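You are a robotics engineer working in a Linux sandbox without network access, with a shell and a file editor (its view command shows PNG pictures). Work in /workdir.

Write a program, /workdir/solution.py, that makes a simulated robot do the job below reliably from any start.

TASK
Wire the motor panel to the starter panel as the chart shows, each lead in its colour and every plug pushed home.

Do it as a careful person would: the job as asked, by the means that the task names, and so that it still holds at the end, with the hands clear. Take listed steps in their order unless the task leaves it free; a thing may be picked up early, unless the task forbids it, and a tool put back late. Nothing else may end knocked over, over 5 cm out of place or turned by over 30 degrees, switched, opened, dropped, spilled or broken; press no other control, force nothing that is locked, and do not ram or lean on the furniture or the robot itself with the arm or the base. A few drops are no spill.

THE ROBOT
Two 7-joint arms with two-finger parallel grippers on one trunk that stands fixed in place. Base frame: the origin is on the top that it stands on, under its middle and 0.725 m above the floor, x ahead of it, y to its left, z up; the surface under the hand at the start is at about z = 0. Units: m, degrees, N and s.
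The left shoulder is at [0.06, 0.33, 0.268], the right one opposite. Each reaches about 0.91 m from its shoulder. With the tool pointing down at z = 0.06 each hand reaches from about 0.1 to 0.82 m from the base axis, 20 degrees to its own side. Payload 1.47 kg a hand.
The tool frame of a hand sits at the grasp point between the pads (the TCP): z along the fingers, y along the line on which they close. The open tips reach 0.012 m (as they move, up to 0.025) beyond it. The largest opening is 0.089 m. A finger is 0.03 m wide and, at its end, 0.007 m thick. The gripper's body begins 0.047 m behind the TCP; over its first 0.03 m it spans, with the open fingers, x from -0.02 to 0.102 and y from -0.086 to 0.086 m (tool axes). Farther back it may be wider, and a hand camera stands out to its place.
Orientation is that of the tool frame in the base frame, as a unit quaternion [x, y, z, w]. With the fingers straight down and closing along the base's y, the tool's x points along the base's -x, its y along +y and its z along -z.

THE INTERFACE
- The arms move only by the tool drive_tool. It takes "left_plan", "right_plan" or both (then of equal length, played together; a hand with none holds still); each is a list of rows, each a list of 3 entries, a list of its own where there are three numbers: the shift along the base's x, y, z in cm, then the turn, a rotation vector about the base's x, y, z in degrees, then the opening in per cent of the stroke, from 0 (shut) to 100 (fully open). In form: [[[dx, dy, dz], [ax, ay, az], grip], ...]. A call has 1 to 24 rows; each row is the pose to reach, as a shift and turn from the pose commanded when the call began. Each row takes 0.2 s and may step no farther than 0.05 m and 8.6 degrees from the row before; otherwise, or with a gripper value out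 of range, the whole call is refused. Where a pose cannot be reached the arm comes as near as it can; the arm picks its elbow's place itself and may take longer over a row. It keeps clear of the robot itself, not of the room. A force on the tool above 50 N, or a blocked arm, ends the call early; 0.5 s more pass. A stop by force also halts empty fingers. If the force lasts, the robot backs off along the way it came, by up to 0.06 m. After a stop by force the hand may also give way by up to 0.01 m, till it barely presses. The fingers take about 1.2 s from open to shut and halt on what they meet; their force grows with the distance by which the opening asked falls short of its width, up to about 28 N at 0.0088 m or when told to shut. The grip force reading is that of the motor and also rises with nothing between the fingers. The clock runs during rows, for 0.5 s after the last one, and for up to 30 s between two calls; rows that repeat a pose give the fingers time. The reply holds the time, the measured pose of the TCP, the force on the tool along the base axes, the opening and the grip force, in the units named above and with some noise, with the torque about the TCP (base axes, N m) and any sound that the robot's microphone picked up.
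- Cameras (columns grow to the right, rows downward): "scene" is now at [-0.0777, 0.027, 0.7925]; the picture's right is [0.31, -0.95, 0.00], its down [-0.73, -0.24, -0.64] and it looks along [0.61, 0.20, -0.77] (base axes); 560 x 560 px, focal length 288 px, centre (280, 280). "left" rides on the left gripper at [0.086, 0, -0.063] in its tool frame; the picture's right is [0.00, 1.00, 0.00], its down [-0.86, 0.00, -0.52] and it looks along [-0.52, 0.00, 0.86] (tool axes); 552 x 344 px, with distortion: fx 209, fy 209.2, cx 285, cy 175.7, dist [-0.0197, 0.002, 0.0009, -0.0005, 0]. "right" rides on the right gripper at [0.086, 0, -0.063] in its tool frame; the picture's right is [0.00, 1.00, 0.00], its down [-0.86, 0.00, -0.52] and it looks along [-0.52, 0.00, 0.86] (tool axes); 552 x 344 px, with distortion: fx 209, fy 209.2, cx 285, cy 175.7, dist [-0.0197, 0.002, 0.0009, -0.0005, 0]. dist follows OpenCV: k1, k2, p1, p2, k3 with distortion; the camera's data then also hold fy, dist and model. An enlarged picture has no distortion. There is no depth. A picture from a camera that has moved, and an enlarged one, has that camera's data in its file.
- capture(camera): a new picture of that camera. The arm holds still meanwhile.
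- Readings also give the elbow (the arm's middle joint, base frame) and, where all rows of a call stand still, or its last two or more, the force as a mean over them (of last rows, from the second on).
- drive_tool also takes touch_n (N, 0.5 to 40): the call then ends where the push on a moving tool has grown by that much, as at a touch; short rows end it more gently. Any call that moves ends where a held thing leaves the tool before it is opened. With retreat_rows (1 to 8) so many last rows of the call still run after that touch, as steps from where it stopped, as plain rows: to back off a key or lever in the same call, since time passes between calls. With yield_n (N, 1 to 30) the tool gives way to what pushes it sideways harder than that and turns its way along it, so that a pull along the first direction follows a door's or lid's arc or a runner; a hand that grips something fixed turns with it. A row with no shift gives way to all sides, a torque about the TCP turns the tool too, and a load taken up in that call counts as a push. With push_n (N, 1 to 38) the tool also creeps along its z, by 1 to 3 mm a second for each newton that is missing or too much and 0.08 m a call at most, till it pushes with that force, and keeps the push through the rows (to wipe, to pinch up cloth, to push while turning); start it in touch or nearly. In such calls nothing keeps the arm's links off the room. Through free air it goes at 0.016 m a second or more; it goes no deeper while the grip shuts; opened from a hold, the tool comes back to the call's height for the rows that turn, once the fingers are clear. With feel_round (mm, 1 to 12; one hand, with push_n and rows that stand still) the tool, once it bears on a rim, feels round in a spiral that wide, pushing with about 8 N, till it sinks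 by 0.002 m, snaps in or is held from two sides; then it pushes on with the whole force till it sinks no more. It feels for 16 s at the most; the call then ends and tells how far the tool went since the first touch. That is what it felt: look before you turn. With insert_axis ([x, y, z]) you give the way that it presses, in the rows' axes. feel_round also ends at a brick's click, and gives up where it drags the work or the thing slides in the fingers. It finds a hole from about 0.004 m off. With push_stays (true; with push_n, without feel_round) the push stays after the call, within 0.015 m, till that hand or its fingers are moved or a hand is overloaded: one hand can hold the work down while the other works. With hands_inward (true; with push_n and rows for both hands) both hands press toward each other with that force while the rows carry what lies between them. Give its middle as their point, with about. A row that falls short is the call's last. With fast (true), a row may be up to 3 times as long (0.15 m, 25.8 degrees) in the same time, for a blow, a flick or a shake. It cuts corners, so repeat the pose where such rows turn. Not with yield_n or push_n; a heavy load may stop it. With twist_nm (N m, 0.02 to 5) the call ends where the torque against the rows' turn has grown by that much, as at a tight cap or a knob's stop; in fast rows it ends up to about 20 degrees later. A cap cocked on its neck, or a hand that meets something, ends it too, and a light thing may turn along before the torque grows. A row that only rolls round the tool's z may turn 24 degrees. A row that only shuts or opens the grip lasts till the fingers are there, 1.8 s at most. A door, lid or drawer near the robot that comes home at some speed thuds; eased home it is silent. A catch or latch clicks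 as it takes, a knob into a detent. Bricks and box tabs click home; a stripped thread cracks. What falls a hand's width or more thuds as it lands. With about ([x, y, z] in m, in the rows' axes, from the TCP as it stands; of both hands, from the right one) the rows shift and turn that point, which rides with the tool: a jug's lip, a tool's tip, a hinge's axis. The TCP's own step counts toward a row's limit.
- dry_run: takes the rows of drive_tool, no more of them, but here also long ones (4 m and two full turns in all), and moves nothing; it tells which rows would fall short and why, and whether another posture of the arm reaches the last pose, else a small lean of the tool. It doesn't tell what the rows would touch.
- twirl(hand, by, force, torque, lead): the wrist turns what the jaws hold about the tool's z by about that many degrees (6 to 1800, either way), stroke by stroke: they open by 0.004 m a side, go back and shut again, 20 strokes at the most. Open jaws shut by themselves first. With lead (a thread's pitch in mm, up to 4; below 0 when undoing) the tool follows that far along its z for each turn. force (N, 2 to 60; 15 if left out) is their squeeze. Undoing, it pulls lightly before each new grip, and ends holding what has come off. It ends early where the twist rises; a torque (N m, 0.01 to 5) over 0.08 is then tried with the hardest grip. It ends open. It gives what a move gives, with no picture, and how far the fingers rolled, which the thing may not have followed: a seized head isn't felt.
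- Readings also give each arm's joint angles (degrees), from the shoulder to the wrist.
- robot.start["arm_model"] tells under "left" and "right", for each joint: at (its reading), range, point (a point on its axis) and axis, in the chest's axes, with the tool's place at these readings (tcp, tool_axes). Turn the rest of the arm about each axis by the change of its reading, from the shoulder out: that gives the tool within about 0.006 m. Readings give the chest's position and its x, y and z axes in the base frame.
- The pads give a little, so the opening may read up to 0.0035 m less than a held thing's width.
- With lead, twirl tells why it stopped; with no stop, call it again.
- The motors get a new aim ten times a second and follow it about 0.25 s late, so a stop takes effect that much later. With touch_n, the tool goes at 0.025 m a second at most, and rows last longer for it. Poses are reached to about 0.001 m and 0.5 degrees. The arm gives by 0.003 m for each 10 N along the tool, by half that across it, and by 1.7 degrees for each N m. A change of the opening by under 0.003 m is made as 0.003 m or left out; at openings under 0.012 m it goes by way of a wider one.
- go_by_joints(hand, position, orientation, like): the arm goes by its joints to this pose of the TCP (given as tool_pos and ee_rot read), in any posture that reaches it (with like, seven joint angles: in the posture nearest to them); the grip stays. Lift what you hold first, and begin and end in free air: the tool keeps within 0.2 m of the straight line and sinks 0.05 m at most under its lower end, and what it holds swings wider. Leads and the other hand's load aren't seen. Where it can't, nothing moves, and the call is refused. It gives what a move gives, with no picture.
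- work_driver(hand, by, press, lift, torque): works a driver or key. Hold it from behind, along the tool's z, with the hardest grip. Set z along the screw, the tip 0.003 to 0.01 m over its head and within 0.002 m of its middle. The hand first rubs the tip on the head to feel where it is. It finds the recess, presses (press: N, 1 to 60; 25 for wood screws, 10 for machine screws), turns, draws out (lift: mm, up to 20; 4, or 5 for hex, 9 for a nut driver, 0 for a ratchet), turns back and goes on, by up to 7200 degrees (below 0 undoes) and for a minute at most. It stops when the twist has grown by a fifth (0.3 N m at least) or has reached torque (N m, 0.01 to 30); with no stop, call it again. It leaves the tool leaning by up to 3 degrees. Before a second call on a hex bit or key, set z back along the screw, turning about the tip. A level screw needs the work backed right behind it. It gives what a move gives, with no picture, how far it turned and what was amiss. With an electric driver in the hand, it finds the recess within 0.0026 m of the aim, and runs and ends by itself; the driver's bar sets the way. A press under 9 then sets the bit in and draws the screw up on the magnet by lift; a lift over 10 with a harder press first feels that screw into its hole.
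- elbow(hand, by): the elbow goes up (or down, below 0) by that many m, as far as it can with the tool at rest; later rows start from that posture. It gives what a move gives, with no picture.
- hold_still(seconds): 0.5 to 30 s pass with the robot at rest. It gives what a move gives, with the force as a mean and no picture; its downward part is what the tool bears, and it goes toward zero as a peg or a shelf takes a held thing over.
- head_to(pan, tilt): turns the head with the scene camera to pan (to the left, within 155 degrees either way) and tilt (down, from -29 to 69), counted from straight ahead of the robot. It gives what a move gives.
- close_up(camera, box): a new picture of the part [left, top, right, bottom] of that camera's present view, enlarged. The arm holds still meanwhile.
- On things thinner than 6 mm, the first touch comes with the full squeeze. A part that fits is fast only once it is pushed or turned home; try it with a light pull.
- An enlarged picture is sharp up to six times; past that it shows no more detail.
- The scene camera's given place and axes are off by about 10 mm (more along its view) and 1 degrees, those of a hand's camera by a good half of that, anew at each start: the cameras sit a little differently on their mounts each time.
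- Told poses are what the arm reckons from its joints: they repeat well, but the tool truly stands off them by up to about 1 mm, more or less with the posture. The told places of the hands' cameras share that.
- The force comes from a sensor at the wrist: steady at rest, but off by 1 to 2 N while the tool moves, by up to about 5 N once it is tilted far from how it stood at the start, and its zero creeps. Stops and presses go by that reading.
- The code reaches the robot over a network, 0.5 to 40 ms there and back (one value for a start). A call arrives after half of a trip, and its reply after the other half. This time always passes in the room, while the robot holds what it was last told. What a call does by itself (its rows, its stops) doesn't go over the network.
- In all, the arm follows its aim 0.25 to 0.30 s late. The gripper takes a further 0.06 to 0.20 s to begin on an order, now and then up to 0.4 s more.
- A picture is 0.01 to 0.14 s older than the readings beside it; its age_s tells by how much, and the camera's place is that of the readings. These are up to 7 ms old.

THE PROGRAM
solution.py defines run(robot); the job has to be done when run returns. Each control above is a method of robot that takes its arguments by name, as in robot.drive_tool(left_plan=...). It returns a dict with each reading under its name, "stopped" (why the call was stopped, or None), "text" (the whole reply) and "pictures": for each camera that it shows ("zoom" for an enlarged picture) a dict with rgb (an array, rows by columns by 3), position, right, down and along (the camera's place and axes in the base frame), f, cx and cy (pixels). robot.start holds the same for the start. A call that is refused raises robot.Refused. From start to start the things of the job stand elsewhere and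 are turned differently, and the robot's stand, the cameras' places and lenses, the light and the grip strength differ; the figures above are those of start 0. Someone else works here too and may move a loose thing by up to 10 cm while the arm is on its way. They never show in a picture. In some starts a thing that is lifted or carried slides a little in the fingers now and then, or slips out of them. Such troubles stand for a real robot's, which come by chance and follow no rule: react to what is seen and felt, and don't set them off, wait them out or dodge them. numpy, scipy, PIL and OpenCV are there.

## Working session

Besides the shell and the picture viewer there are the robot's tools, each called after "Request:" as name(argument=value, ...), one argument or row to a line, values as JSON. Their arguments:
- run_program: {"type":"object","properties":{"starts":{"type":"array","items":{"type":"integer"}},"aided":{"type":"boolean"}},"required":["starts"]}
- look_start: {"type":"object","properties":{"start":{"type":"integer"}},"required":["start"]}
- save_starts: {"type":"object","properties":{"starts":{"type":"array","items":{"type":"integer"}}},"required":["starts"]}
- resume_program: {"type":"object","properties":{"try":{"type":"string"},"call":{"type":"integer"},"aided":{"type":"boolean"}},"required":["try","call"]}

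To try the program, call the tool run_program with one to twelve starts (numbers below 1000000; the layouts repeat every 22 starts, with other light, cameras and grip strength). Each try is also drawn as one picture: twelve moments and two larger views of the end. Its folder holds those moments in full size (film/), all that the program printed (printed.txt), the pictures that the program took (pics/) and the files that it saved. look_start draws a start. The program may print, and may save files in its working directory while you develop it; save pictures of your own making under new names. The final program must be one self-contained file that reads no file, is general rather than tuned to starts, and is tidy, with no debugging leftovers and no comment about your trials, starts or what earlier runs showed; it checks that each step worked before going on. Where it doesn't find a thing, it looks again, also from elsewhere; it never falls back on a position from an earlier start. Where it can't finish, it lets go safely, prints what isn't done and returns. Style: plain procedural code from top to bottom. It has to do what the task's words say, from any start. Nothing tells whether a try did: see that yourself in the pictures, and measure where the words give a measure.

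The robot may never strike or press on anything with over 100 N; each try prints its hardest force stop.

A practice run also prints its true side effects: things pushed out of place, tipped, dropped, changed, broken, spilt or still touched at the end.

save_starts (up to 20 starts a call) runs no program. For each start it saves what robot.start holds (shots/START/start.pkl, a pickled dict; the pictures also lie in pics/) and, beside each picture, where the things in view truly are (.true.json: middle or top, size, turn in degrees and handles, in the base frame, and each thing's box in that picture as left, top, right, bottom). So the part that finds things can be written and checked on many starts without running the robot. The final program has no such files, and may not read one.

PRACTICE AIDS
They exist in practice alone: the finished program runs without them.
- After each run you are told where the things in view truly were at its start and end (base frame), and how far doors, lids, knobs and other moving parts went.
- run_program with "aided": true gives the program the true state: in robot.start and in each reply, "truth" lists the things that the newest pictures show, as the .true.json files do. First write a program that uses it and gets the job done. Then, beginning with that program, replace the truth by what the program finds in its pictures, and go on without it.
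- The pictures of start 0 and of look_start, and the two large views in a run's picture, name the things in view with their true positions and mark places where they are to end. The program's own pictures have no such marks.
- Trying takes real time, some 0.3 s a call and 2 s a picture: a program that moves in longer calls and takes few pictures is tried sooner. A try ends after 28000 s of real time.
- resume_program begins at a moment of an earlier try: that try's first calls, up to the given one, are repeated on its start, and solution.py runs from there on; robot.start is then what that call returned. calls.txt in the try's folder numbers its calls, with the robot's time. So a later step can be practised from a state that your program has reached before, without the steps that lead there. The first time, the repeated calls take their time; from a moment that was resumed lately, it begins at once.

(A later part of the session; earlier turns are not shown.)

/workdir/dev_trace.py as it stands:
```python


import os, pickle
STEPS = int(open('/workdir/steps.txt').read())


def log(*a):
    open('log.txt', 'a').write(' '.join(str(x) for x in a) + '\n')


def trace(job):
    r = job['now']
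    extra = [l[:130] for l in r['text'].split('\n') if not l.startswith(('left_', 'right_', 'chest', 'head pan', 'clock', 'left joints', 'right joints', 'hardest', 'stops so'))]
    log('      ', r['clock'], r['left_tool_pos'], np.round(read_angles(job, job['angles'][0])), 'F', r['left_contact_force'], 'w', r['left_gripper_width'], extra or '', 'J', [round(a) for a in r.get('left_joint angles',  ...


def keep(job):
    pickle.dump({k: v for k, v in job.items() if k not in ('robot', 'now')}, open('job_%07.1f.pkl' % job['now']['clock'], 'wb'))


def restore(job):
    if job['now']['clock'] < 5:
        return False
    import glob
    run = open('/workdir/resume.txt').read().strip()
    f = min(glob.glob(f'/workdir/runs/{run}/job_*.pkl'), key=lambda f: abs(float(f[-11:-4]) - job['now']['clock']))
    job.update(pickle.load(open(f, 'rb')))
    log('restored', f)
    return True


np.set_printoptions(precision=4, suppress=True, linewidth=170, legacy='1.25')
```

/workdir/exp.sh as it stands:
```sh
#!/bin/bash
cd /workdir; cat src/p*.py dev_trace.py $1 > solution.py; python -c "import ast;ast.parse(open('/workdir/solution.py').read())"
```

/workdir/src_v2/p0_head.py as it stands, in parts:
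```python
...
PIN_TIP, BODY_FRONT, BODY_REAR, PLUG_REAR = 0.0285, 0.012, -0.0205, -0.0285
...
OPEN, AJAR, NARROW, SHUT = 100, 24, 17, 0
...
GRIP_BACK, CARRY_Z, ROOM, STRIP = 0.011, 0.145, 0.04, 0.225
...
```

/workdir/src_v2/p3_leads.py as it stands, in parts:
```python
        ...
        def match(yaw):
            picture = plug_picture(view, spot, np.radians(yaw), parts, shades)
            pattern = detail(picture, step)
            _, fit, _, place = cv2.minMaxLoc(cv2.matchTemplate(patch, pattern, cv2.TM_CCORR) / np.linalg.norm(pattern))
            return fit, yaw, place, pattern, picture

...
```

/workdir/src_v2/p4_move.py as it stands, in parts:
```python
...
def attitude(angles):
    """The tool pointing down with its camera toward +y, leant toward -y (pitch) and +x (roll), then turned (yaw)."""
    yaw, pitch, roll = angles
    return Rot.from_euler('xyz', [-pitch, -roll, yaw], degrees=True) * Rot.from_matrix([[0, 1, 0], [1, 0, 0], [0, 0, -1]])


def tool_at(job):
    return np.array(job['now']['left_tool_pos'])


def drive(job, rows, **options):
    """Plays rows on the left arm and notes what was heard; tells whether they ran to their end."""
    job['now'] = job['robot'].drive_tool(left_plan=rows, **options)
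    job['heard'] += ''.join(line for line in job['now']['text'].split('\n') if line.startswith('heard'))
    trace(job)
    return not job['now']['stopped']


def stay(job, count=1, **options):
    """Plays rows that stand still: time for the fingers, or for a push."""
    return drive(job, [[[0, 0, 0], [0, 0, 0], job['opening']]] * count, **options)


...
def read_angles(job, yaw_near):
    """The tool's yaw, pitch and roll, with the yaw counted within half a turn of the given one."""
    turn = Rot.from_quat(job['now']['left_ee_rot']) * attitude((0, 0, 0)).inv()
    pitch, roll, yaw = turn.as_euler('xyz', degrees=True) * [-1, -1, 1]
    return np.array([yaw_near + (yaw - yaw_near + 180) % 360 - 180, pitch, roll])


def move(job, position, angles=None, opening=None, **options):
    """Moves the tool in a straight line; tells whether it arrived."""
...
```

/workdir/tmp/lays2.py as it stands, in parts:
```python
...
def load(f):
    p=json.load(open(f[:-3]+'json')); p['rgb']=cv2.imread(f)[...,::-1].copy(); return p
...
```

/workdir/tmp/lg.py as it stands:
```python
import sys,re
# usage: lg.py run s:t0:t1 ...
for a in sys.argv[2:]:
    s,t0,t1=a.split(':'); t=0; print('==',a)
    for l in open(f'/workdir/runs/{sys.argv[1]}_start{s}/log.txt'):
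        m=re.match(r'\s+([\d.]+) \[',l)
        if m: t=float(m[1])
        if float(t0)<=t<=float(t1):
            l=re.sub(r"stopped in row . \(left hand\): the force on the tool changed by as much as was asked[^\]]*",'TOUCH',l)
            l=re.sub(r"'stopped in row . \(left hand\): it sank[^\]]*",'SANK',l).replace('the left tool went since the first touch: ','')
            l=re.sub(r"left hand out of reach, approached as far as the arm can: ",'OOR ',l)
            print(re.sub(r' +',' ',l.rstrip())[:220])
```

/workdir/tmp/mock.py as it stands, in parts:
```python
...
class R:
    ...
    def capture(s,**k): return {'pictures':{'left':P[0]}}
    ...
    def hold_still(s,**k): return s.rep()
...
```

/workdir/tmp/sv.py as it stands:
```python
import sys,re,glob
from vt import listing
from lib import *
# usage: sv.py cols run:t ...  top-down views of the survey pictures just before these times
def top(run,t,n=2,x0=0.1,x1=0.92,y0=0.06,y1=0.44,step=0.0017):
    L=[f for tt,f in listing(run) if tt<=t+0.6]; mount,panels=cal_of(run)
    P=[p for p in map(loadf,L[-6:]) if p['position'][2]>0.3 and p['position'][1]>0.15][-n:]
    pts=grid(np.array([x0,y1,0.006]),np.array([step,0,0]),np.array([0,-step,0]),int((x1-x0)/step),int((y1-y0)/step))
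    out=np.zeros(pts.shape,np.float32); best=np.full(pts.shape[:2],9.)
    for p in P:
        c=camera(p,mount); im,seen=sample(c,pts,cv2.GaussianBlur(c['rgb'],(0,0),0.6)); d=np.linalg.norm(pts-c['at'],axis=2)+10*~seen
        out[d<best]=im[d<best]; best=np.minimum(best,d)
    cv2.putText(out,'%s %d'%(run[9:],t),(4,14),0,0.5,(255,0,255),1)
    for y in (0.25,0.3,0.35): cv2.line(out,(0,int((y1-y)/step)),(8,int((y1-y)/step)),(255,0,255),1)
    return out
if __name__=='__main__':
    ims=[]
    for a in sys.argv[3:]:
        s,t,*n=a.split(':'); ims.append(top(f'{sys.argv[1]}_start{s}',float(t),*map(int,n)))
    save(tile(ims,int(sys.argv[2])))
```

```bash
cd /workdir/tmp; for a in 0:400:450 1:1526:1560 7:1166:1250 2:1741:1790; do python lg.py 019 $a | grep -v -e "plan" -e "yaw .* s0" -e survey -e near| cut -c1-150 | sed 's/ F \[[^]]*\]//' | head -22; done
```

```text
== 0:400:450
 400.6 [0.7612, 0.3371, 0.1657] [-94. 0. -0.] w 0.0148 J [7, 60, -21, 38, 18, 85, -10]
 402.3 [0.7604, 0.3387, 0.0967] [-94. -0. -0.] w 0.0148 J [9, 59, -20, 52, 18, 72, -12]
 403.3 [0.7604, 0.3385, 0.0485] [-94. 0. 0.] w 0.0148 J [9, 62, -19, 53, 19, 67, -12]
 404.7 [0.7607, 0.3372, 0.0261] [-94. 0. -0.] w 0.0143 J [9, 64, -19, 53, 19, 65, -12]
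 405.7 [0.7605, 0.3371, 0.0261] [-94. 0. -0.] w 0.0148 ["TOUCH] J [9, 64, -19, 54, 18, 65, -12]
 406.8 [0.7605, 0.3371, 0.0259] [-94. 0. -0.] w 0.0036 J [9, 64, -19, 54, 18, 65, -12]
 407.6 [0.7604, 0.3373, 0.0373] [-94. 0. -0.] w 0.0036 J [9, 63, -19, 54, 18, 66, -12]
 408.8 [0.7828, 0.3871, 0.0367] [-94. -0. -0.] w 0.0036 ['OOR row 2 (row 2: the arm is stretched; short by 0.006 m and 0.0 degree
 410.5 [0.7803, 0.3873, 0.0735] [-94. -0. -0.] w 0.0036 ['OOR row 2 (row 2: the arm is stretched; short by 0.037 m and 0.0 degrees
 411.3 [0.778, 0.3876, 0.0981] [-94. -0. -0.] w 0.0031 ['OOR row 1 (row 1: the arm is stretched; short by 0.012 m and 0.0 degrees)'
 414.5 [0.7269, 0.2935, 0.1443] [-94. 0. -0.] w 0.0025 J [36, 64, -69, 62, 57, 85, -24]
 415.3 [0.7275, 0.2949, 0.1051] [-94. -0. -0.] w 0.0025 J [37, 67, -69, 65, 60, 82, -26]
 416.2 [0.7264, 0.2945, 0.0561] [-94. -0. 0.] w 0.0025 J [37, 70, -66, 68, 62, 77, -26]
 418.4 [0.7272, 0.2929, 0.0337] [-94. -0. -0.] w 0.002 J [37, 73, -65, 67, 64, 75, -27]
 419.6 [0.727, 0.2933, 0.0333] [-94. -0. -0.] w 0.0213 J [37, 73, -65, 67, 64, 75, -27]
 421.1 [0.7268, 0.2933, 0.0585] [-94. -0. -0.] w 0.0213 J [37, 70, -66, 67, 62, 77, -26]
 422.4 [0.7264, 0.2935, 0.1447] [-94. -0. -0.] w 0.0213 J [36, 64, -70, 62, 58, 86, -24]
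! posture -69.5
 424.3 [0.6003, 0.25, 0.3302] [-94. -0. 0.] w 0.0888 J [64, 44, -90, 80, 45, 98, -23]
 429.0 [0.6863, 0.1751, 0.3884] [ -0. -16. 15.] w 0.0888 J [30, 33, -17, 51, -11, 88, 109]
 434.3 [0.2751, 0.1759, 0.386] [ -0. -16. 0.] w 0.0888 J [47, -31, 0, 118, -11, 104, 135]
== 1:1526:1560
 1526.9 [0.8008, 0.3348, 0.1591] [-83. -20. 0.] w 0.0149 J [-30, 58, 54, 67, -55, 59, 31]
 1528.6 [0.8238, 0.3404, 0.0955] [-83. -20. -0.] w 0.0149 J [-26, 67, 52, 60, -60, 56, 31]
 1529.7 [0.8394, 0.3407, 0.0497] [-83. -20. 0.] w 0.0149 J [-22, 74, 50, 51, -60, 54, 28]
 1531.5 [0.8487, 0.3406, 0.0292] [-83. -20. -0.] w 0.0149 ["TOUCH] J [-18, 78, 49, 43, -59, 55, 26]
 1533.6 [0.8488, 0.3408, 0.0288] [-83. -20. -0.] w 0.0033 J [-18, 78, 49, 43, -59, 55, 26]
 1534.5 [0.8474, 0.3403, 0.0399] [-83. -20. -0.] w 0.0033 J [-19, 77, 49, 45, -59, 55, 26]
 1535.4 [0.8474, 0.3409, 0.1098] [-83. -20. -0.] w 0.0033 J [-18, 71, 50, 44, -56, 61, 24]
 1537.7 [0.8455, 0.3406, 0.1151] [-113. -14. -8.] w 0.0033 ['OOR row 7 (row 7: the arm is stretched; short by 0.002 m and 5.0 deg
 1539.2 [0.8434, 0.3406, 0.145] [-113. -14. -8.] w 0.0033 J [-8, 75, 43, 22, -45, 73, -17]
 1540.6 [0.697, 0.2944, 0.1442] [-113. 0. 0.] w 0.0026 J [-20, 42, 33, 77, -23, 68, -8]
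 1542.1 [0.6978, 0.2934, 0.1056] [-113. 0. 0.] w 0.0026 J [-19, 45, 32, 79, -24, 63, -7]
 1543.2 [0.6952, 0.2941, 0.0567] [-113. -0. 0.] w 0.0026 J [-18, 48, 30, 82, -26, 57, -5]
 1544.7 [0.6965, 0.2935, 0.0329] [-113. -0. -0.] w 0.0026 J [-19, 51, 31, 82, -29, 55, -4]
 1545.8 [0.6963, 0.2936, 0.0326] [-113. -0. -0.] w 0.0208 J [-19, 51, 31, 82, -29, 55, -4]
 1548.2 [0.6959, 0.2938, 0.0573] [-113. -0. -0.] w 0.0208 J [-19, 48, 31, 82, -27, 58, -5]
 1549.4 [0.6956, 0.2931, 0.1452] [-113. -0. -0.] w 0.0208 J [-20, 41, 33, 78, -23, 67, -7]
 1554.1 [0.687, 0.1749, 0.3881] [ -0. -16. 15.] w 0.0884 J [14, 33, 14, 50, -28, 90, 115]
 1558.2 [0.2772, 0.1751, 0.3864] [ -0. -16. -0.] w 0.0884 J [14, -34, 22, 118, -2, 102, 121]
STEP {'point': array([0.736, 0.269]), 'pose': (-153.99999999999997, 0), 'colour': 'black', 'landing': array([0.481, 0.299]), 'buried': True}
== 7:1166:1250
 1166.4 [0.7989, 0.2965, 0.1642] [-92. -15. 0.] w 0.0148 J [-1, 48, 6, 62, -6, 55, 4]
 1167.4 [0.8153, 0.2976, 0.0953] [-91. -15. 0.] w 0.0148 J [-1, 57, 6, 57, -6, 51, 4]
 1168.3 [0.8289, 0.2965, 0.05] [-91. -15. 0.] w 0.0148 J [0, 66, 6, 49, -6, 51, 4]
 1170.1 [0.8338, 0.2973, 0.0286] [-92. -15. -0.] w 0.0148 ["TOUCH] J [0, 71, 5, 43, -7, 51, 3]
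 1171.5 [0.8338, 0.2973, 0.0285] [-92. -15. -0.] w 0.0032 J [0, 71, 5, 43, -7, 51, 3]
 1172.6 [0.834, 0.2977, 0.0405] [-92. -15. -0.] w 0.0032 J [0, 70, 5, 44, -6, 52, 3]
 1173.8 [0.8336, 0.2968, 0.11] [-92. -15. -0.] w 0.0032 J [0, 65, 6, 41, -6, 60, 3]
 1175.4 [0.8326, 0.2974, 0.1132] [-112. -12. -5.] w 0.0032 ['OOR row 5 (row 5: the arm is stretched; short by 0.002 m and 5.0 degre
 1176.3 [0.8302, 0.298, 0.135] [-112. -12. -5.] w 0.0032 ['OOR row 1 (row 1: the arm is stretched; short by 0.011 m and 0.0 degree
 1177.8 [0.705, 0.2951, 0.1433] [-112. -0. 0.] w 0.0032 J [2, 39, 2, 75, -1, 66, -19]
 1179.3 [0.7079, 0.2946, 0.1075] [-112. 0. -0.] w 0.0032 J [2, 42, 2, 76, -2, 62, -18]
 1181.1 [0.705, 0.2953, 0.054] [-112. 0. -0.] w 0.0032 J [2, 46, 2, 80, -2, 54, -18]
 1182.5 [0.7054, 0.2953, 0.0328] [-112. 0. -0.] w 0.0032 J [2, 48, 2, 80, -2, 52, -18]
 1183.7 [0.7055, 0.2953, 0.0328] [-112. 0. -0.] w 0.0212 J [2, 48, 2, 80, -2, 52, -18]
 1185.2 [0.7054, 0.2954, 0.0581] [-112. 0. -0.] w 0.0212 J [2, 45, 2, 80, -2, 55, -18]
 1186.5 [0.7052, 0.2954, 0.1456] [-113. -0. 0.] w 0.0212 J [1, 39, 2, 75, -1, 65, -19]
 1191.1 [0.6874, 0.1758, 0.3886] [ 0. -16. 15.] w 0.0888 J [30, 34, -17, 50, -10, 88, 108]
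 1195.1 [0.2757, 0.1759, 0.3853] [ -0. -16. 0.] w 0.0888 J [48, -31, -1, 118, -12, 104, 136]
STEP {'point': array([0.676, 0.26 ]), 'pose': (10.0, 0), 'colour': 'black', 'landing': array([0.491, 0.3 ]), 'buried': False}
 1202.7 [0.6771, 0.2588, 0.1671] [10. -0. 0.] w 0.0148 J [23, 34, -23, 82, 13, 66, 99]
 1203.6 [0.6768, 0.2601, 0.0974] [10. 0. -0.] w 0.0148 J [22, 39, -21, 87, 16, 58, 97]
== 2:1741:1790
 1741.4 [0.8088, 0.316, 0.1423] [-92. -35. 0.] w 0.0149 J [5, 41, -5, 89, 11, 16, -9]
 1742.5 [0.8471, 0.3141, 0.0845] [-92. -35. -0.] w 0.0149 J [5, 54, -5, 74, 11, 17, -8]
 1743.6 [0.8759, 0.3121, 0.0474] [-92. -35. 0.] w 0.0149 J [4, 66, -5, 60, 10, 19, -7]
 1745.4 [0.8871, 0.3132, 0.03] [-92. -35. -0.] w 0.0149 ["TOUCH] J [4, 72, -5, 52, 10, 22, -6]
 1746.7 [0.886, 0.3124, 0.0297] [-92. -35. -0.] w 0.0032 J [4, 71, -5, 52, 10, 22, -6]
 1748.3 [0.8862, 0.3131, 0.0415] [-92. -35. -0.] w 0.0032 J [4, 70, -5, 53, 10, 22, -6]
 1749.3 [0.886, 0.3134, 0.1094] [-92. -35. -0.] w 0.0032 J [4, 62, -6, 56, 9, 28, -6]
 1751.4 [0.8839, 0.3136, 0.1153] [-121. -24. -12.] w 0.0032 ['OOR row 8 (row 8: the arm is stretched; short by 0.003 m and 3.0 degr
 1752.3 [0.8818, 0.3133, 0.1454] [-121. -24. -12.] w 0.0032 J [0, 75, 1, 21, 2, 58, -34]
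 1754.1 [0.8306, 0.307, 0.1442] [-121. -15. -8.] w 0.0029 ['OOR row 2 (row 2: joint 4 at its end (1 is at the shoulder); short by 0
 1754.9 [0.8305, 0.307, 0.1439] [-121. -15. -8.] w 0.0029 ['OOR row 1 (row 1: joint 4 at its end (1 is at the shoulder); short by 0
 1756.0 [0.8296, 0.3065, 0.1439] [-121. -15. -8.] w 0.0208 J [2, 86, 2, -4, -1, 81, -31]
 1757.7 [0.8246, 0.3073, 0.1675] [-122. -15. -7.] w 0.0208 J [2, 84, 2, -4, -1, 83, -31]
 1758.5 [0.8246, 0.3074, 0.1677] [-122. -15. -7.] w 0.0208 J [2, 84, 2, -4, -1, 83, -31]
 1759.8 [0.8237, 0.3056, 0.1684] [-121. -15. -7.] w 0.0888 ['OOR row 1 (row 1: joint 4 at its end (1 is at the shoulder); short by 
! posture 1.8
 1760.6 [0.8228, 0.3052, 0.1702] [-121. -15. -7.] w 0.0888 ['OOR row 1 (row 1: joint 4 at its end (1 is at the shoulder); short by 0
 1767.0 [0.3703, 0.0194, 0.1903] [-0. -5. -0.] w 0.0888 J [42, -1, 4, 123, -3, 61, 138]
 1770.9 [0.6332, 0.0193, 0.1899] [-0. -5. -0.] w 0.0888 J [31, 42, -2, 62, -3, 78, 120]
! proud [5.7, 6.1, 7.1, 6.0, 6.4, None, 6.3, 5.8, 6.7, 5.1, 5.5, 6.4, None, -0.3]
! press 4
```

```bash
cd /workdir/tmp; for a in 7:1205:1262 8:1495:1530; do python lg.py 019 $a | grep -v -e "plan" -e survey -e near| cut -c1-150 | sed 's/ F \[[^]]*\]//' | head -24; done; python sv.py 019 3 7:1160 7:1191 7:1255 20:1700 20:1775 20:1830
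```

```text
== 7:1205:1262
 1205.4 [0.6752, 0.2607, 0.0461] [10. -0. -0.] w 0.0148 J [22, 43, -20, 88, 17, 52, 97]
 1207.2 [0.6766, 0.2603, 0.0255] [10. -0. 0.] w 0.0148 ["TOUCH] J [22, 45, -19, 89, 18, 49, 96]
 1208.3 [0.6762, 0.2603, 0.0255] [10. -0. 0.] w 0.0036 J [22, 45, -19, 89, 18, 49, 96]
 1209.1 [0.6755, 0.26, 0.0364] [10. -0. 0.] w 0.0032 J [22, 44, -20, 89, 17, 50, 96]
 1210.2 [0.6761, 0.2601, 0.1106] [10. 0. 0.] w 0.0032 J [23, 37, -21, 87, 15, 58, 97]
 1215.2 [0.6756, 0.2606, 0.1237] [-150. -0. -0.] w 0.0032 J [0, 35, 8, 86, -5, 59, -51]
 1216.5 [0.6752, 0.2599, 0.1248] [-180. 0. 0.] w 0.0032 J [-4, 35, 14, 86, -9, 60, -78]
 1221.9 [0.6756, 0.2598, 0.3196] [-180. -0. -0.] w 0.0032 J [-2, 33, 14, 57, -8, 90, -80]
 1227.3 [0.4908, 0.2949, 0.3204] [-180. 0. 0.] w 0.0032 J [-9, -9, 13, 112, 2, 78, -87]
 1232.7 [0.7063, 0.2954, 0.0499] [-180. -0. -0.] w 0.0032 J [-4, 47, 10, 80, -9, 54, -82]
 1233.8 [0.7061, 0.2954, 0.0359] [-180. -0. -0.] w 0.0032 J [-4, 48, 10, 80, -9, 53, -82]
 1234.9 [0.7064, 0.2944, 0.0354] [-180. -0. -0.] w 0.0212 J [-4, 48, 10, 80, -9, 53, -82]
 1236.5 [0.7063, 0.2947, 0.0611] [-180. -0. -0.] w 0.0212 J [-4, 46, 10, 79, -9, 56, -82]
 1237.8 [0.7064, 0.2952, 0.1454] [-180. -0. -0.] w 0.0212 ['heard: thud'] J [-5, 40, 11, 75, -8, 66, -82]
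 1242.9 [0.6916, 0.2052, 0.3295] [-43. -12. 11.] w 0.0884 ['heard: thud'] J [19, 21, -8, 79, -2, 65, 60]
 1245.0 [0.6866, 0.1747, 0.3884] [ -0. -16. 15.] w 0.0884 J [30, 33, -16, 51, -11, 88, 109]
 1248.1 [0.275, 0.1769, 0.3852] [ -0. -16. 0.] w 0.0884 J [49, -31, -2, 119, -12, 104, 136]
 1253.0 [0.5016, 0.179, 0.2461] [ -0. -16. -0.] w 0.0884 J [39, 4, -14, 109, -14, 75, 120]
 1256.6 [0.7737, 0.1395, 0.2401] [ 0. -16. 20.] w 0.0884 J [29, 52, -18, 46, -8, 70, 114]
 1261.3 [0.2071, 0.0896, 0.2464] [ 0. -16. 0.] w 0.0884 J [63, -26, 1, 137, -6, 83, 156]
 grey [0.33 0.165] yaw 13 s0.79/0.95 t12.9
 grey [0.285 0.16 ] yaw 11 s0.77/0.89 t12.9
 yellow [0.141 0.123] yaw -23 s0.93/1.00 t50.0
== 8:1495:1530
 1496.5 [0.7488, 0.3225, 0.0254] [-98. -0. -0.] w 0.0144 ["TOUCH] J [1, 58, -1, 62, 1, 60, -8]
 1497.8 [0.7487, 0.3226, 0.0252] [-98. -0. -0.] w 0.0036 J [1, 58, -1, 62, 1, 60, -8]
 1498.5 [0.7478, 0.3227, 0.0377] [-98. -0. -0.] w 0.0036 J [1, 57, -1, 62, 1, 61, -8]
 1499.9 [0.7801, 0.4084, 0.0378] [-98. -0. -0.] w 0.0036 ['OOR row 3 (row 3: the arm is stretched; short by 0.012 m and 0.0 degrees
 1501.2 [0.778, 0.4079, 0.086] [-98. -0. -0.] w 0.0036 ['OOR row 2 (row 2: the arm is stretched; short by 0.024 m and 0.0 degrees)
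 1502.3 [0.7761, 0.4079, 0.1151] [-98. -1. -0.] w 0.0032 ['OOR row 2 (row 2: the arm is stretched; short by 0.03 m and 0.0 degrees
 1503.8 [0.6849, 0.295, 0.1438] [-98. 0. -0.] w 0.0032 J [3, 35, 0, 82, 0, 63, -5]
 1504.5 [0.6875, 0.2926, 0.1105] [-98. -0. -0.] w 0.0032 J [3, 37, 0, 85, 0, 58, -4]
 1505.6 [0.6856, 0.2928, 0.106] [-98. 0. 0.] w 0.0212 J [3, 37, 1, 85, 0, 58, -5]
 1507.1 [0.6849, 0.2931, 0.1306] [-98. -0. -0.] w 0.0212 J [3, 35, 1, 84, 0, 60, -5]
 1507.8 [0.6849, 0.2932, 0.1448] [-98. 0. 0.] w 0.0212 J [3, 35, 1, 82, 0, 63, -5]
 1511.1 [0.3657, 0.0201, 0.1905] [-0. -5. -0.] w 0.0888 J [36, -1, 11, 124, -4, 61, 138]
 1514.7 [0.6301, 0.0189, 0.1892] [-0. -5. -0.] w 0.0888 J [28, 42, 4, 63, -6, 78, 122]
! proud [5.2, 5.8, None, 5.5, 5.1, None, 4.8, 5.3, 5.4, 5.9, None, 5.1, None, 0.2]
! press 1
 1519.6 [0.2986, 0.128, 0.1461] [0. 0. 0.] w 0.0208 J [32, -25, 9, 155, 5, 49, 127]
 1521.1 [0.2974, 0.1279, 0.1428] [ 0. -0. 0.] w 0.0208 J [32, -25, 9, 155, 5, 49, 127]
 1524.4 [0.2968, 0.1281, 0.0719] [-0. 0. -0.] w 0.0208 J [31, -13, 10, 160, 5, 33, 126]
 1525.7 [0.2981, 0.1282, 0.0724] [-0. 0. -0.] w 0.0128 J [31, -13, 10, 160, 4, 33, 127]
 1528.6 [0.2981, 0.1196, 0.0698] [ 1. -1. -0.] w 0.0128 J [30, -11, 12, 158, 3, 34, 130]
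 1529.7 [0.2985, 0.1197, 0.07] [ 1. -1. -0.] w 0.0128 ["TOUCH] J [30, -11, 12, 158, 3, 34, 130]
```

View /workdir/tmp/a.png

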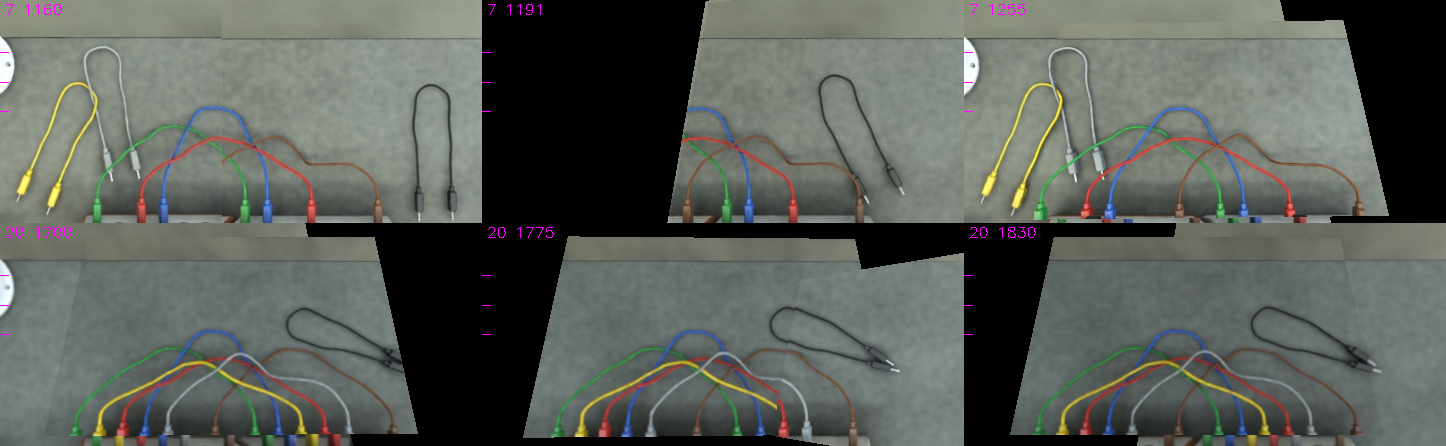

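```bash
cd /workdir/tmp; grep -n "50 N" ../runs/019_start15/log.txt | cut -c1-60; python lg.py 019 15:150:200 | grep -v -e "plan" | cut -c1-190 | head -40
```

```text
141:       205.5 [0.2012, 0.1139, 0.0334] [33.  0. -0.] F [-
== 15:150:200
 151.3 [0.3678, 0.0193, 0.1888] [-0. -5. 0.] F [0.0, 0.9, 0.0] w 0.0887 J [64, -1, -17, 124, -4, 60, 139]
 154.3 [0.632, 0.019, 0.1887] [-0. -5. -0.] F [0.1, 0.6, 0.0] w 0.0887 J [43, 44, -22, 62, 10, 79, 114]
! proud [None, None, None, None, None, None, 5.2, None, None, None, None, None, None, 4.7]
! press 6
 156.8 [0.4706, 0.1275, 0.1451] [0. 0. 0.] F [0.3, 1.3, -0.1] w 0.0218 J [51, 4, -25, 127, 2, 49, 115]
 157.6 [0.4705, 0.1275, 0.1432] [ 0. -0. 0.] F [0.1, 0.7, -0.1] w 0.0218 J [51, 4, -25, 127, 2, 49, 115]
 161.0 [0.4697, 0.1288, 0.071] [-0. 0. -0.] F [0.1, 0.7, -0.4] w 0.0218 J [49, 13, -23, 130, 9, 38, 109]
 162.2 [0.4696, 0.1289, 0.071] [-0. 0. -0.] F [0.0, 0.6, -0.3] w 0.0122 J [49, 13, -23, 131, 9, 38, 109]
 165.2 [0.4709, 0.1211, 0.0686] [ 0. -1. -1.] F [-2.6, 23.7, 4.1] w 0.0129 J [50, 15, -23, 128, 8, 40, 112]
 166.5 [0.4703, 0.1213, 0.0691] [-0. -1. -0.] F [0.0, 0.6, 0.4] w 0.0122 ["TOUCH] J [50, 14, -22, 130, 8, 38, 111]
 167.7 [0.4697, 0.1205, 0.0705] [-1. -0. -0.] F [-0.2, 1.0, 0.4] w 0.0218 J [49, 14, -22, 130, 8, 38, 110]
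 169.2 [0.4695, 0.1211, 0.0958] [-0. 0. 0.] F [-0.2, 0.6, 0.0] w 0.0218 J [50, 10, -23, 129, 6, 41, 112]
 170.2 [0.4696, 0.1216, 0.1454] [ 0. 0. -0.] F [0.0, 0.5, -0.3] w 0.0218 J [50, 4, -24, 127, 3, 49, 115]
! press 13
 172.2 [0.7347, 0.1266, 0.1451] [-0. -0. -0.] F [0.2, 0.2, 0.2] w 0.0218 J [24, 60, -19, 40, 16, 81, 102]
 172.9 [0.735, 0.1266, 0.1422] [-0. -0. 0.] F [-0.2, 0.2, 0.2] w 0.0218 J [24, 60, -19, 41, 16, 81, 101]
 176.3 [0.7346, 0.1271, 0.0708] [-0. 0. 0.] F [-0.1, 0.6, 0.1] w 0.0218 J [25, 62, -18, 50, 17, 70, 100]
 177.7 [0.7352, 0.1277, 0.0705] [-0. 0. 0.] F [-1.1, 1.5, 0.2] w 0.0085 J [25, 62, -18, 50, 17, 70, 100]
 180.7 [0.7366, 0.1241, 0.0695] [ 0. -2. -1.] F [-8.1, 23.9, 3.6] w 0.0088 J [25, 65, -19, 43, 16, 74, 102]
 182.2 [0.7353, 0.1245, 0.0692] [ 0. -0. -0.] F [-2.2, 8.1, 0.0] w 0.0085 J [25, 63, -18, 48, 17, 72, 101]
 183.8 [0.7351, 0.1246, 0.0692] [ 0. -1. -0.] F [-0.4, 0.5, 0.1] w 0.0207 J [25, 63, -18, 48, 17, 72, 101]
 185.4 [0.7351, 0.1189, 0.0954] [-0. 1. 0.] F [-0.3, 0.8, -0.1] w 0.0207 J [25, 61, -18, 48, 17, 73, 100]
 186.3 [0.7351, 0.1194, 0.1439] [-0. 0. -0.] F [0.1, 0.2, -0.5] w 0.0207 J [24, 62, -18, 37, 16, 82, 102]
 188.3 [0.6861, 0.1749, 0.3888] [ -0. -16. 15.] F [0.0, 0.5, 0.2] w 0.0887 J [37, 35, -30, 50, -3, 88, 105]
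 193.5 [0.2755, 0.1753, 0.3863] [ 0. -16. 0.] F [0.3, 1.2, -0.7] w 0.0887 J [64, -32, -11, 118, -16, 106, 142]
survey 2
 black [0.826 0.177] yaw 15 s0.84/1.00 t50.0
 black [0.772 0.164] yaw 16 s0.77/1.00 t50.0
 grey [0.323 0.124] yaw -23 s0.89/0.91 t0.0
 grey [0.272 0.146] yaw -23 s0.88/0.92 t0.0
 red [0.717 0.2 ] yaw 22 s0.92/1.00 t9.6
 red [0.667 0.19 ] yaw 20 s0.81/0.96 t12.2
 yellow [0.158 0.072] yaw 33 s0.82/0.93 t0.1
 yellow [0.205 0.103] yaw 33 s0.82/0.87 t0.0
 blue [0.614 0.163] yaw -2 s0.93/0.92 t12.0
 blue [0.565 0.156] yaw -2 s0.92/0.95 t12.0
 green [0.376 0.174] yaw 9 s0.93/1.00 t0.3
 green [0.432 0.179] yaw 5 s0.91/1.00 t0.0
STEP {'plug': ('yellow', array([0.205, 0.103]), 33), 'socket': 9, 'landing': array([0.468, 0.299])}
```

```bash
cd /workdir/tmp; sed -n 134,152p ../runs/019_start15/log.txt | sed 's/  */ /g' | cut -c1-230; python vt.py 019_start15 3 1 193.5 200-250
```

```text
 green [0.432 0.179] yaw 5 s0.91/1.00 t0.0
 plan [(2.0, 'YELLOW'), (3.4, 'YELLOW'), (3.7, 'GREEN'), (3.9, 'GREY'), (4.7, 'black'), (4.8, 'black'), (4.9, 'black'), (5.1, 'black'), (5.2, 'black'), (5.2, 'GREEN'), (5.3, 'GREY'), (5.4, 'black'), (5.6, 'black'), (5.7, 'black')]
STEP {'plug': ('yellow', array([0.205, 0.103]), 33), 'socket': 9, 'landing': array([0.468, 0.299])}
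 201.4 [0.2101, 0.0961, 0.1454] [33. -0. -1.] F [0.3, 0.5, 0.3] w 0.0218 J [47, -33, 10, 161, 7, 52, 174]
 near [(array([0.2075, 0.1047]), 33, 0.95, 0.0)]
 203.0 [0.2012, 0.1132, 0.0992] [33. 0. -0.] F [0.0, 0.5, -0.2] w 0.0218 J [40, -32, 20, 168, 15, 44, 168]
 203.9 [0.2012, 0.1139, 0.0521] [33. -0. 0.] F [-0.3, 0.9, 0.1] w 0.0218 J [36, -22, 26, 171, 18, 30, 168]
 205.5 [0.2012, 0.1139, 0.0334] [33. 0. -0.] F [-0.1, 0.6, -0.1] w 0.0218 ['stopped in row 1 (left hand): the force on the tool passed its limit at 50 N (the readings are from after the stop); the commanded'] J [35, -16, 27, 171, 
 206.8 [0.2012, 0.1139, 0.0334] [33. 0. -0.] F [-0.2, 0.7, -0.4] w 0.0122 J [35, -16, 27, 171, 18, 24, 168]
! lay 55 1 [-0.061 -0.007]
 207.8 [0.2006, 0.1144, 0.1094] [33. -0. -0.] F [-0.3, 0.4, -0.5] w 0.0122 J [36, -35, 24, 167, 18, 47, 166]
 209.4 [0.2021, 0.1139, 0.3003] [ 3. -0. 0.] F [-0.1, 0.3, -0.5] w 0.0122 J [42, -45, 10, 142, 7, 83, 142]
 214.7 [0.2008, 0.1134, 0.4952] [ 3. -0. 0.] F [0.1, 0.9, -0.9] w 0.0122 J [40, -32, 9, 100, 5, 112, 143]
 220.1 [0.5293, 0.3067, 0.4945] [55. -0. -0.] F [0.4, 1.0, -0.8] w 0.0122 J [16, 10, -16, 59, 3, 111, 146]
 225.6 [0.6886, 0.3062, 0.26] [55. 0. -0.] F [-0.2, 0.5, -1.2] w 0.0122 J [13, 34, -18, 67, 10, 81, 142]
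 227.7 [0.5982, 0.1361, 0.1456] [-0. -0. 0.] F [0.2, 0.5, -0.2] w 0.0122 J [24, 24, -5, 99, 2, 57, 108]
 228.7 [0.5985, 0.1254, 0.0962] [-0. -0. 0.] F [-0.3, 0.7, -0.1] w 0.0122 J [25, 28, -5, 101, 3, 50, 109]
 229.6 [0.5979, 0.1222, 0.0853] [-0. -0. -0.] F [0.3, 0.4, -0.3] w 0.0 ['stopped in row 1 (left hand): the held thing left the tool; the commanded pose is now the measured one'] J [25, 30, -5, 101, 3, 49, 109]
! not inserted
```

View /workdir/tmp/a.png

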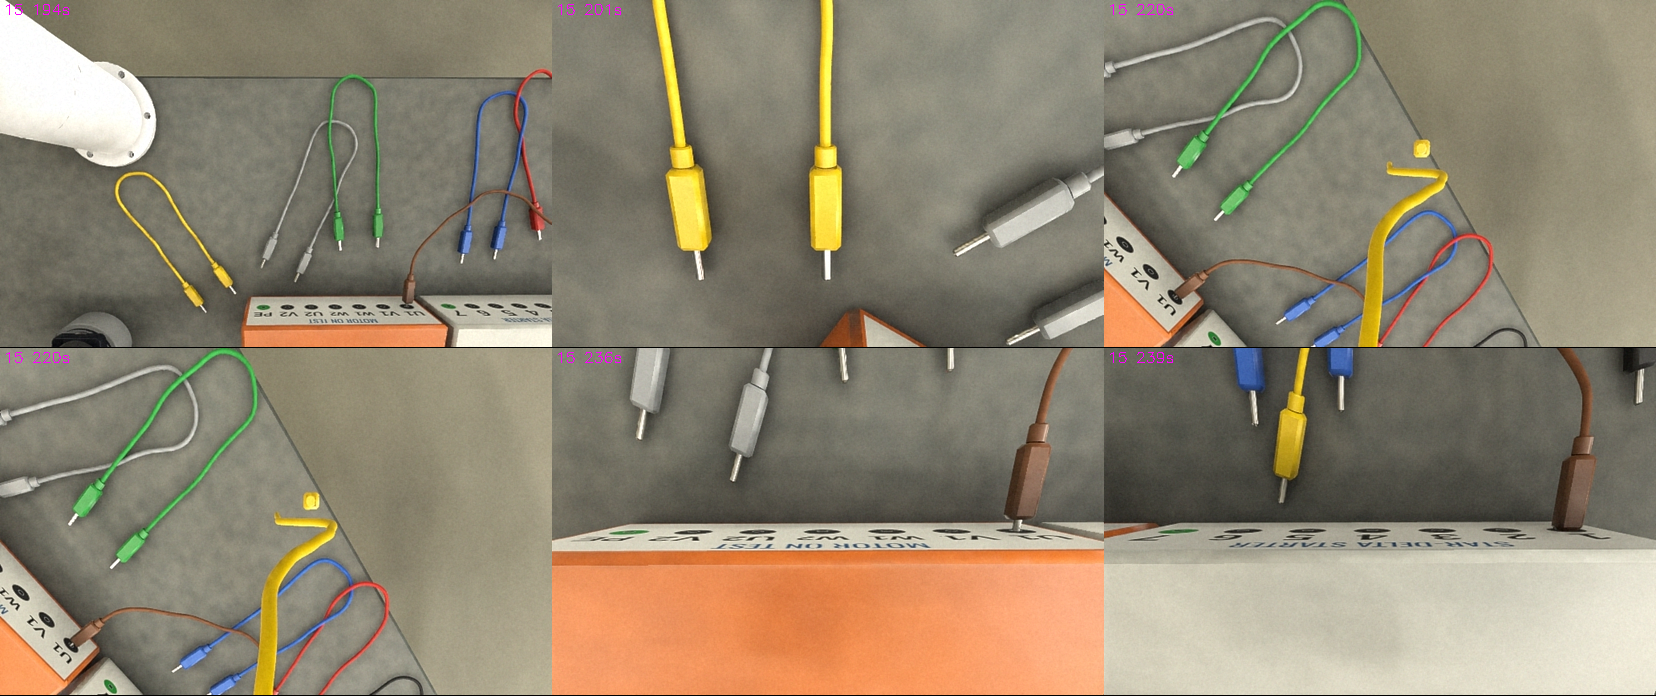

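```bash
cd /workdir/tmp; ls ../runs/019_start15/ | grep -v job_; cat ../runs/019_start15/printed.txt; python - <<'E'
import re,glob,numpy as np
rows=[]
for d in sorted(glob.glob('/workdir/runs/01[4-9]_*')):
    try: L=open(d+'/log.txt').read().split('\n')
    except: continue
    for l in L:
        m=re.match(r'\s+([\d.]+) (\[.*?\]) \[(.*?)\] F (\[.*?\]) w (\S+)',l)
        if not m: continue
        p=eval(m[2]); a=[float(x) for x in m[3].split()]
        if p[2]<0.04 and float(m[5])>0.014:
            q=np.array([np.clip(p[0],0.241,0.759),np.clip(p[1],0.012,0.074)])-p[:2]
            if np.linalg.norm(q)<0.075:
                y=np.radians(a[0]); rows.append((np.linalg.norm(q),d[14:],m[1],p,a,round(q@[np.sin(y),-np.cos(y)],3),round(q@[np.cos(y),np.sin(y)],3),'stopped' in l,l[l.rfind('J '):][:40] if 'J [' in l else ''))
for r in sorted(rows)[:30]: print('%.3f'%r[0],*r[1:])
E
```

```text
calls.txt
film
film.png
log.txt
pics
printed.txt
solution.py
seated 10 1808.9
0.037 014_start11 1199.8 [0.5307, 0.1107, 0.0271] [10.0, 10.0, -0.0] 0.036 -0.006 True 
0.037 014_start11 1200.6 [0.5307, 0.1107, 0.0271] [10.0, 10.0, -0.0] 0.036 -0.006 False 
0.037 014_start11 717.3 [0.5305, 0.1108, 0.0273] [10.0, 10.0, -0.0] 0.036 -0.006 True 
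0.037 014_start11 718.0 [0.5305, 0.111, 0.0272] [10.0, 10.0, -0.0] 0.036 -0.006 False 
0.038 014_start11 639.6 [0.5295, 0.1115, 0.0271] [8.0, 10.0, -0.0] 0.037 -0.005 True 
0.038 014_start11 640.4 [0.5296, 0.1115, 0.0271] [8.0, 10.0, -0.0] 0.037 -0.005 False 
0.038 014_start11 875.0 [0.5291, 0.1116, 0.0269] [4.0, 10.0, -0.0] 0.038 -0.003 True 
0.038 014_start11 875.8 [0.5291, 0.1116, 0.0269] [5.0, 10.0, -0.0] 0.037 -0.003 False 
0.038 014_start11 798.6 [0.529, 0.1118, 0.0268] [10.0, 10.0, -0.0] 0.037 -0.007 True 
0.038 014_start11 1079.4 [0.5287, 0.1119, 0.027] [10.0, 10.0, 0.0] 0.037 -0.007 False 
0.038 014_start11 596.9 [0.5294, 0.1119, 0.027] [2.0, 10.0, -0.0] 0.038 -0.001 True 
0.038 014_start11 597.7 [0.5294, 0.1119, 0.0269] [2.0, 10.0, -0.0] 0.038 -0.001 False 
0.038 014_start11 799.3 [0.529, 0.1119, 0.0268] [10.0, 10.0, -0.0] 0.037 -0.007 False 
0.038 014_start11 761.7 [0.5282, 0.112, 0.027] [3.0, 10.0, 0.0] 0.038 -0.002 True 
0.038 014_start11 762.5 [0.5283, 0.112, 0.027] [3.0, 10.0, 0.0] 0.038 -0.002 False 
0.038 014_start11 1078.7 [0.5287, 0.1121, 0.0271] [10.0, 10.0, 0.0] 0.038 -0.007 True 
0.038 014_start11 553.3 [0.5295, 0.1121, 0.0272] [3.0, 10.0, -0.0] 0.038 -0.002 True 
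0.038 014_start11 554.0 [0.5296, 0.1121, 0.0272] [3.0, 10.0, -0.0] 0.038 -0.002 False 
0.038 014_start11 556.9 [0.5296, 0.1121, 0.0271] [3.0, 10.0, 0.0] 0.038 -0.002 False 
0.038 014_start11 1117.9 [0.5294, 0.1123, 0.0273] [8.0, 10.0, 0.0] 0.038 -0.005 True 
0.038 014_start11 1118.6 [0.5294, 0.1123, 0.0273] [8.0, 10.0, 0.0] 0.038 -0.005 False 
0.038 014_start11 995.1 [0.5293, 0.1123, 0.0271] [3.0, 10.0, -0.0] 0.038 -0.002 True 
0.038 014_start11 1159.8 [0.5248, 0.1124, 0.0281] [11.0, 10.0, -5.0] 0.038 -0.007 True 
0.039 014_start11 1160.5 [0.5249, 0.1125, 0.0281] [11.0, 10.0, -5.0] 0.038 -0.007 False 
0.039 014_start11 913.8 [0.5316, 0.1126, 0.027] [10.0, 10.0, 0.0] 0.038 -0.007 True 
0.039 014_start11 995.8 [0.5292, 0.1126, 0.0271] [3.0, 10.0, -0.0] 0.039 -0.002 False 
0.039 014_start11 914.5 [0.5309, 0.1127, 0.027] [10.0, 10.0, 0.0] 0.038 -0.007 False 
0.039 014_start11 917.2 [0.5301, 0.1127, 0.0268] [10.0, 10.0, 0.0] 0.038 -0.007 False 
0.039 014_start11 802.4 [0.5282, 0.113, 0.0271] [10.0, 10.0, -0.0] 0.038 -0.007 False 
0.039 014_start11 1034.7 [0.53, 0.1131, 0.027] [8.0, 10.0, 0.0] 0.039 -0.005 False 
```

```bash
cd /workdir/tmp; python - <<'E'
import re,glob,numpy as np
rows=[]
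for d in sorted(glob.glob('/workdir/runs/01[2-9]_*')):
    try: L=open(d+'/log.txt').read().split('\n')
    except: continue
    for l in L:
        m=re.match(r'\s+([\d.]+) (\[.*?\]) \[(.*?)\] F (\[.*?\]) w (\S+)',l)
        if not m: continue
        p=eval(m[2]); a=[float(x) for x in m[3].split()]
        if p[2]<0.045 and float(m[5])>0.014 and abs(a[1])<2:
            q=np.array([np.clip(p[0],0.241,0.759),np.clip(p[1],0.012,0.074)])-p[:2]
            if np.linalg.norm(q)<0.085:
                y=np.radians(a[0]); rows.append((np.linalg.norm(q),d[14:],m[1],p,a[0],round(q@[np.sin(y),-np.cos(y)],3),round(q@[np.cos(y),np.sin(y)],3),'stopped' in l,l[l.rfind('J '):][:40] if 'J [' in l else ''))
seen=set()
for r in sorted(rows):
    k=(r[1],round(r[3][0],2))
    if k not in seen and len(seen)<22: print('%.3f'%r[0],*r[1:])
    seen.add(k)
E
python -c "
import pickle
s=pickle.load(open('/workdir/shots/0/start.pkl','rb')); print(s['arm_model']['left'])"
```

```text
0.056 019_start15 205.5 [0.2012, 0.1139, 0.0334] 33.0 0.055 0.012 True J [35, -16, 27, 171, 18, 24, 168]
0.058 019_start20 395.9 [0.7263, 0.132, 0.0273] -4.0 0.058 0.004 False J [10, 61, 12, 58, -12, 62, 107]
0.059 012_start3 17.3 [0.533, 0.1334, 0.0271] -27.6 0.053 0.028 False 
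0.060 019_start8 48.9 [0.4134, 0.1343, 0.0315] 4.0 0.06 -0.004 False J [1, 11, 27, 143, -12, 28, 132]
0.063 014_start11 330.1 [0.4902, 0.1366, 0.0286] 46.0 0.043 -0.045 False 
0.063 014_start0 1781.4 [0.7845, 0.1312, 0.0447] -7.0 0.06 -0.018 False 
0.063 014_start14 387.8 [0.327, 0.1368, 0.0276] -5.0 0.063 0.005 False 
0.065 014_start0 1683.4 [0.7917, 0.1297, 0.029] -7.0 0.059 -0.026 False 
0.065 018_start14 162.6 [0.325, 0.1387, 0.0268] -6.0 0.064 0.007 False J [120, -9, -89, 158, -22, 24, 136]
0.066 019_start14 252.6 [0.3258, 0.14, 0.0276] -6.0 0.066 0.007 False J [20, -1, 15, 158, 0, 22, 120]
0.066 014_start11 141.3 [0.4159, 0.1404, 0.0283] -4.0 0.066 0.005 False 
0.066 014_start14 442.5 [0.2701, 0.1404, 0.0272] -30.0 0.058 0.033 False 
0.066 016_start2 58.7 [0.4238, 0.1404, 0.0443] 4.0 0.066 -0.005 False 
0.067 019_start11 202.5 [0.4148, 0.1407, 0.0282] -4.0 0.067 0.005 False J [58, 12, -28, 143, 12, 27, 104]
0.067 014_start0 1403.2 [0.7951, 0.1306, 0.0291] -7.0 0.061 -0.029 True 
0.067 016_start2 118.2 [0.73, 0.1413, 0.0275] -9.0 0.066 0.011 False 
0.067 012_start2 35.5 [0.2737, 0.1415, 0.027] -25.0 0.061 0.029 False 
0.068 014_start7 402.6 [0.4314, 0.1423, 0.027] 34.0 0.057 -0.038 False 
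0.068 019_start2 49.9 [0.4238, 0.1424, 0.0271] 4.0 0.068 -0.005 False J [6, 12, 20, 142, -9, 27, 128]
0.069 018_start2 296.1 [0.7305, 0.1428, 0.0266] -8.0 0.068 0.01 False J [25, 62, -18, 57, 18, 63, 90]
0.069 018_start2 48.4 [0.4249, 0.1429, 0.0278] 4.0 0.069 -0.005 False J [0, 13, 26, 141, -12, 28, 130]
0.069 019_start2 488.2 [0.73, 0.143, 0.0277] -9.0 0.068 0.011 False J [17, 60, -2, 58, 2, 62, 96]
{'at': [38.73, -40.76, -22.09, 129.18, -14.27, 89.37, -158.32], 'range': [[-175.0, 175.0], [-116.0, 118.0], [-175.0, 175.0], [-3.0, 181.0], [-175.0, 175.0], [-95.0, 178.0], [-175.0, 175.0]], 'point': [[0.06, 0.33, 0.0], [0.06, 0.33, 0.0], [-0.0892, 0.4497, 0.222], [-0.0481, 0.442, 0.2537], [0.2776, 0.3323, 0.3256], [0.2776, 0.3323, 0.3256], [0.3484, 0.3042, 0.2287]], 'axis': [[0.0, 0.0, -1.0], [0.6256, 0.7801, 0.0], [0.5093, -0.4085, -0.7575], [0.3575, 0.9011, -0.2455], [-0.9286, 0.371, 0.0096], [0.3711, 0.9286, 0.0011], [-0.0017, -0.0005, 1.0]], 'slides': [False, False, False, False, False, False, False], 'tcp': [0.3486, 0.3043, 0.0789], 'tool_axes': [[-1.0, 0.0017, -0.0017], [0.0017, 1.0, 0.0005], [0.0017, 0.0005, -1.0]]}
```

```bash
cd /workdir; cp -r src src_v3pre; cat > exp_i2.py <<'E'


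def show(job, name):
    r = job['now']
    print(name.ljust(12), r['clock'], np.round(1000 * tool_at(job), 1), np.round(read_angles(job, 0), 1), 'F', r['left_contact_force'], 'T', r['left_torque'], r['left_gripper_width'], job['heard'], (r['stopped'] or '')[:60])


def run(robot):
    job = {'robot': robot, 'now': robot.start, 'opening': SHUT, 'angles': np.zeros(3), 'heard': ''}
    std = set(robot.start)
    print({k: v for k, v in robot.start.items() if 'went' in k})
    print(set(robot.capture(camera='left')) ^ std)
    show(job, 'start')
    angles = (0, 0, 0)
    pin = np.array([-GRIP_BACK - BODY_FRONT - 0.008, 0, 0.021])
    move(job, tool_at(job) + Rot.from_quat(job['now']['left_ee_rot']).apply(pin) - attitude(angles).apply(pin), angles)
    show(job, 'level')
    out = np.array([0, 1.0, 0])
    zero, side, last = np.array(job['now']['left_contact_force']), np.zeros(3), 1
    for force in (10, 16, 20, 23, 26, 29):
        shift = 0.00035 * side * force / last
        drive(job, [[(100 * shift).tolist(), [0, 0, 0], SHUT]] * 5, push_n=force, insert_axis=(-out).tolist())
        show(job, str(force))
        load = job['now']['left_contact_force'] - zero
        side, last = load - (load @ out) * out, force
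        if job['heard']:
            print({k: v for k, v in job['now'].items() if k not in std})
            break
    stay(job, 5, yield_n=1)
    show(job, 'yield')
    for _ in range(5):
        load = job['now']['left_contact_force'] - zero
        if np.linalg.norm(load) < 2: break
        drive(job, [[(100 * 0.0004 * load).tolist(), [0, 0, 0], SHUT]] * 2)
        show(job, 'ease')
    r = robot.hold_still(seconds=1)
    print(set(r) ^ std)
E
./exp.sh exp_i2.py
```

```text
(no output)
```

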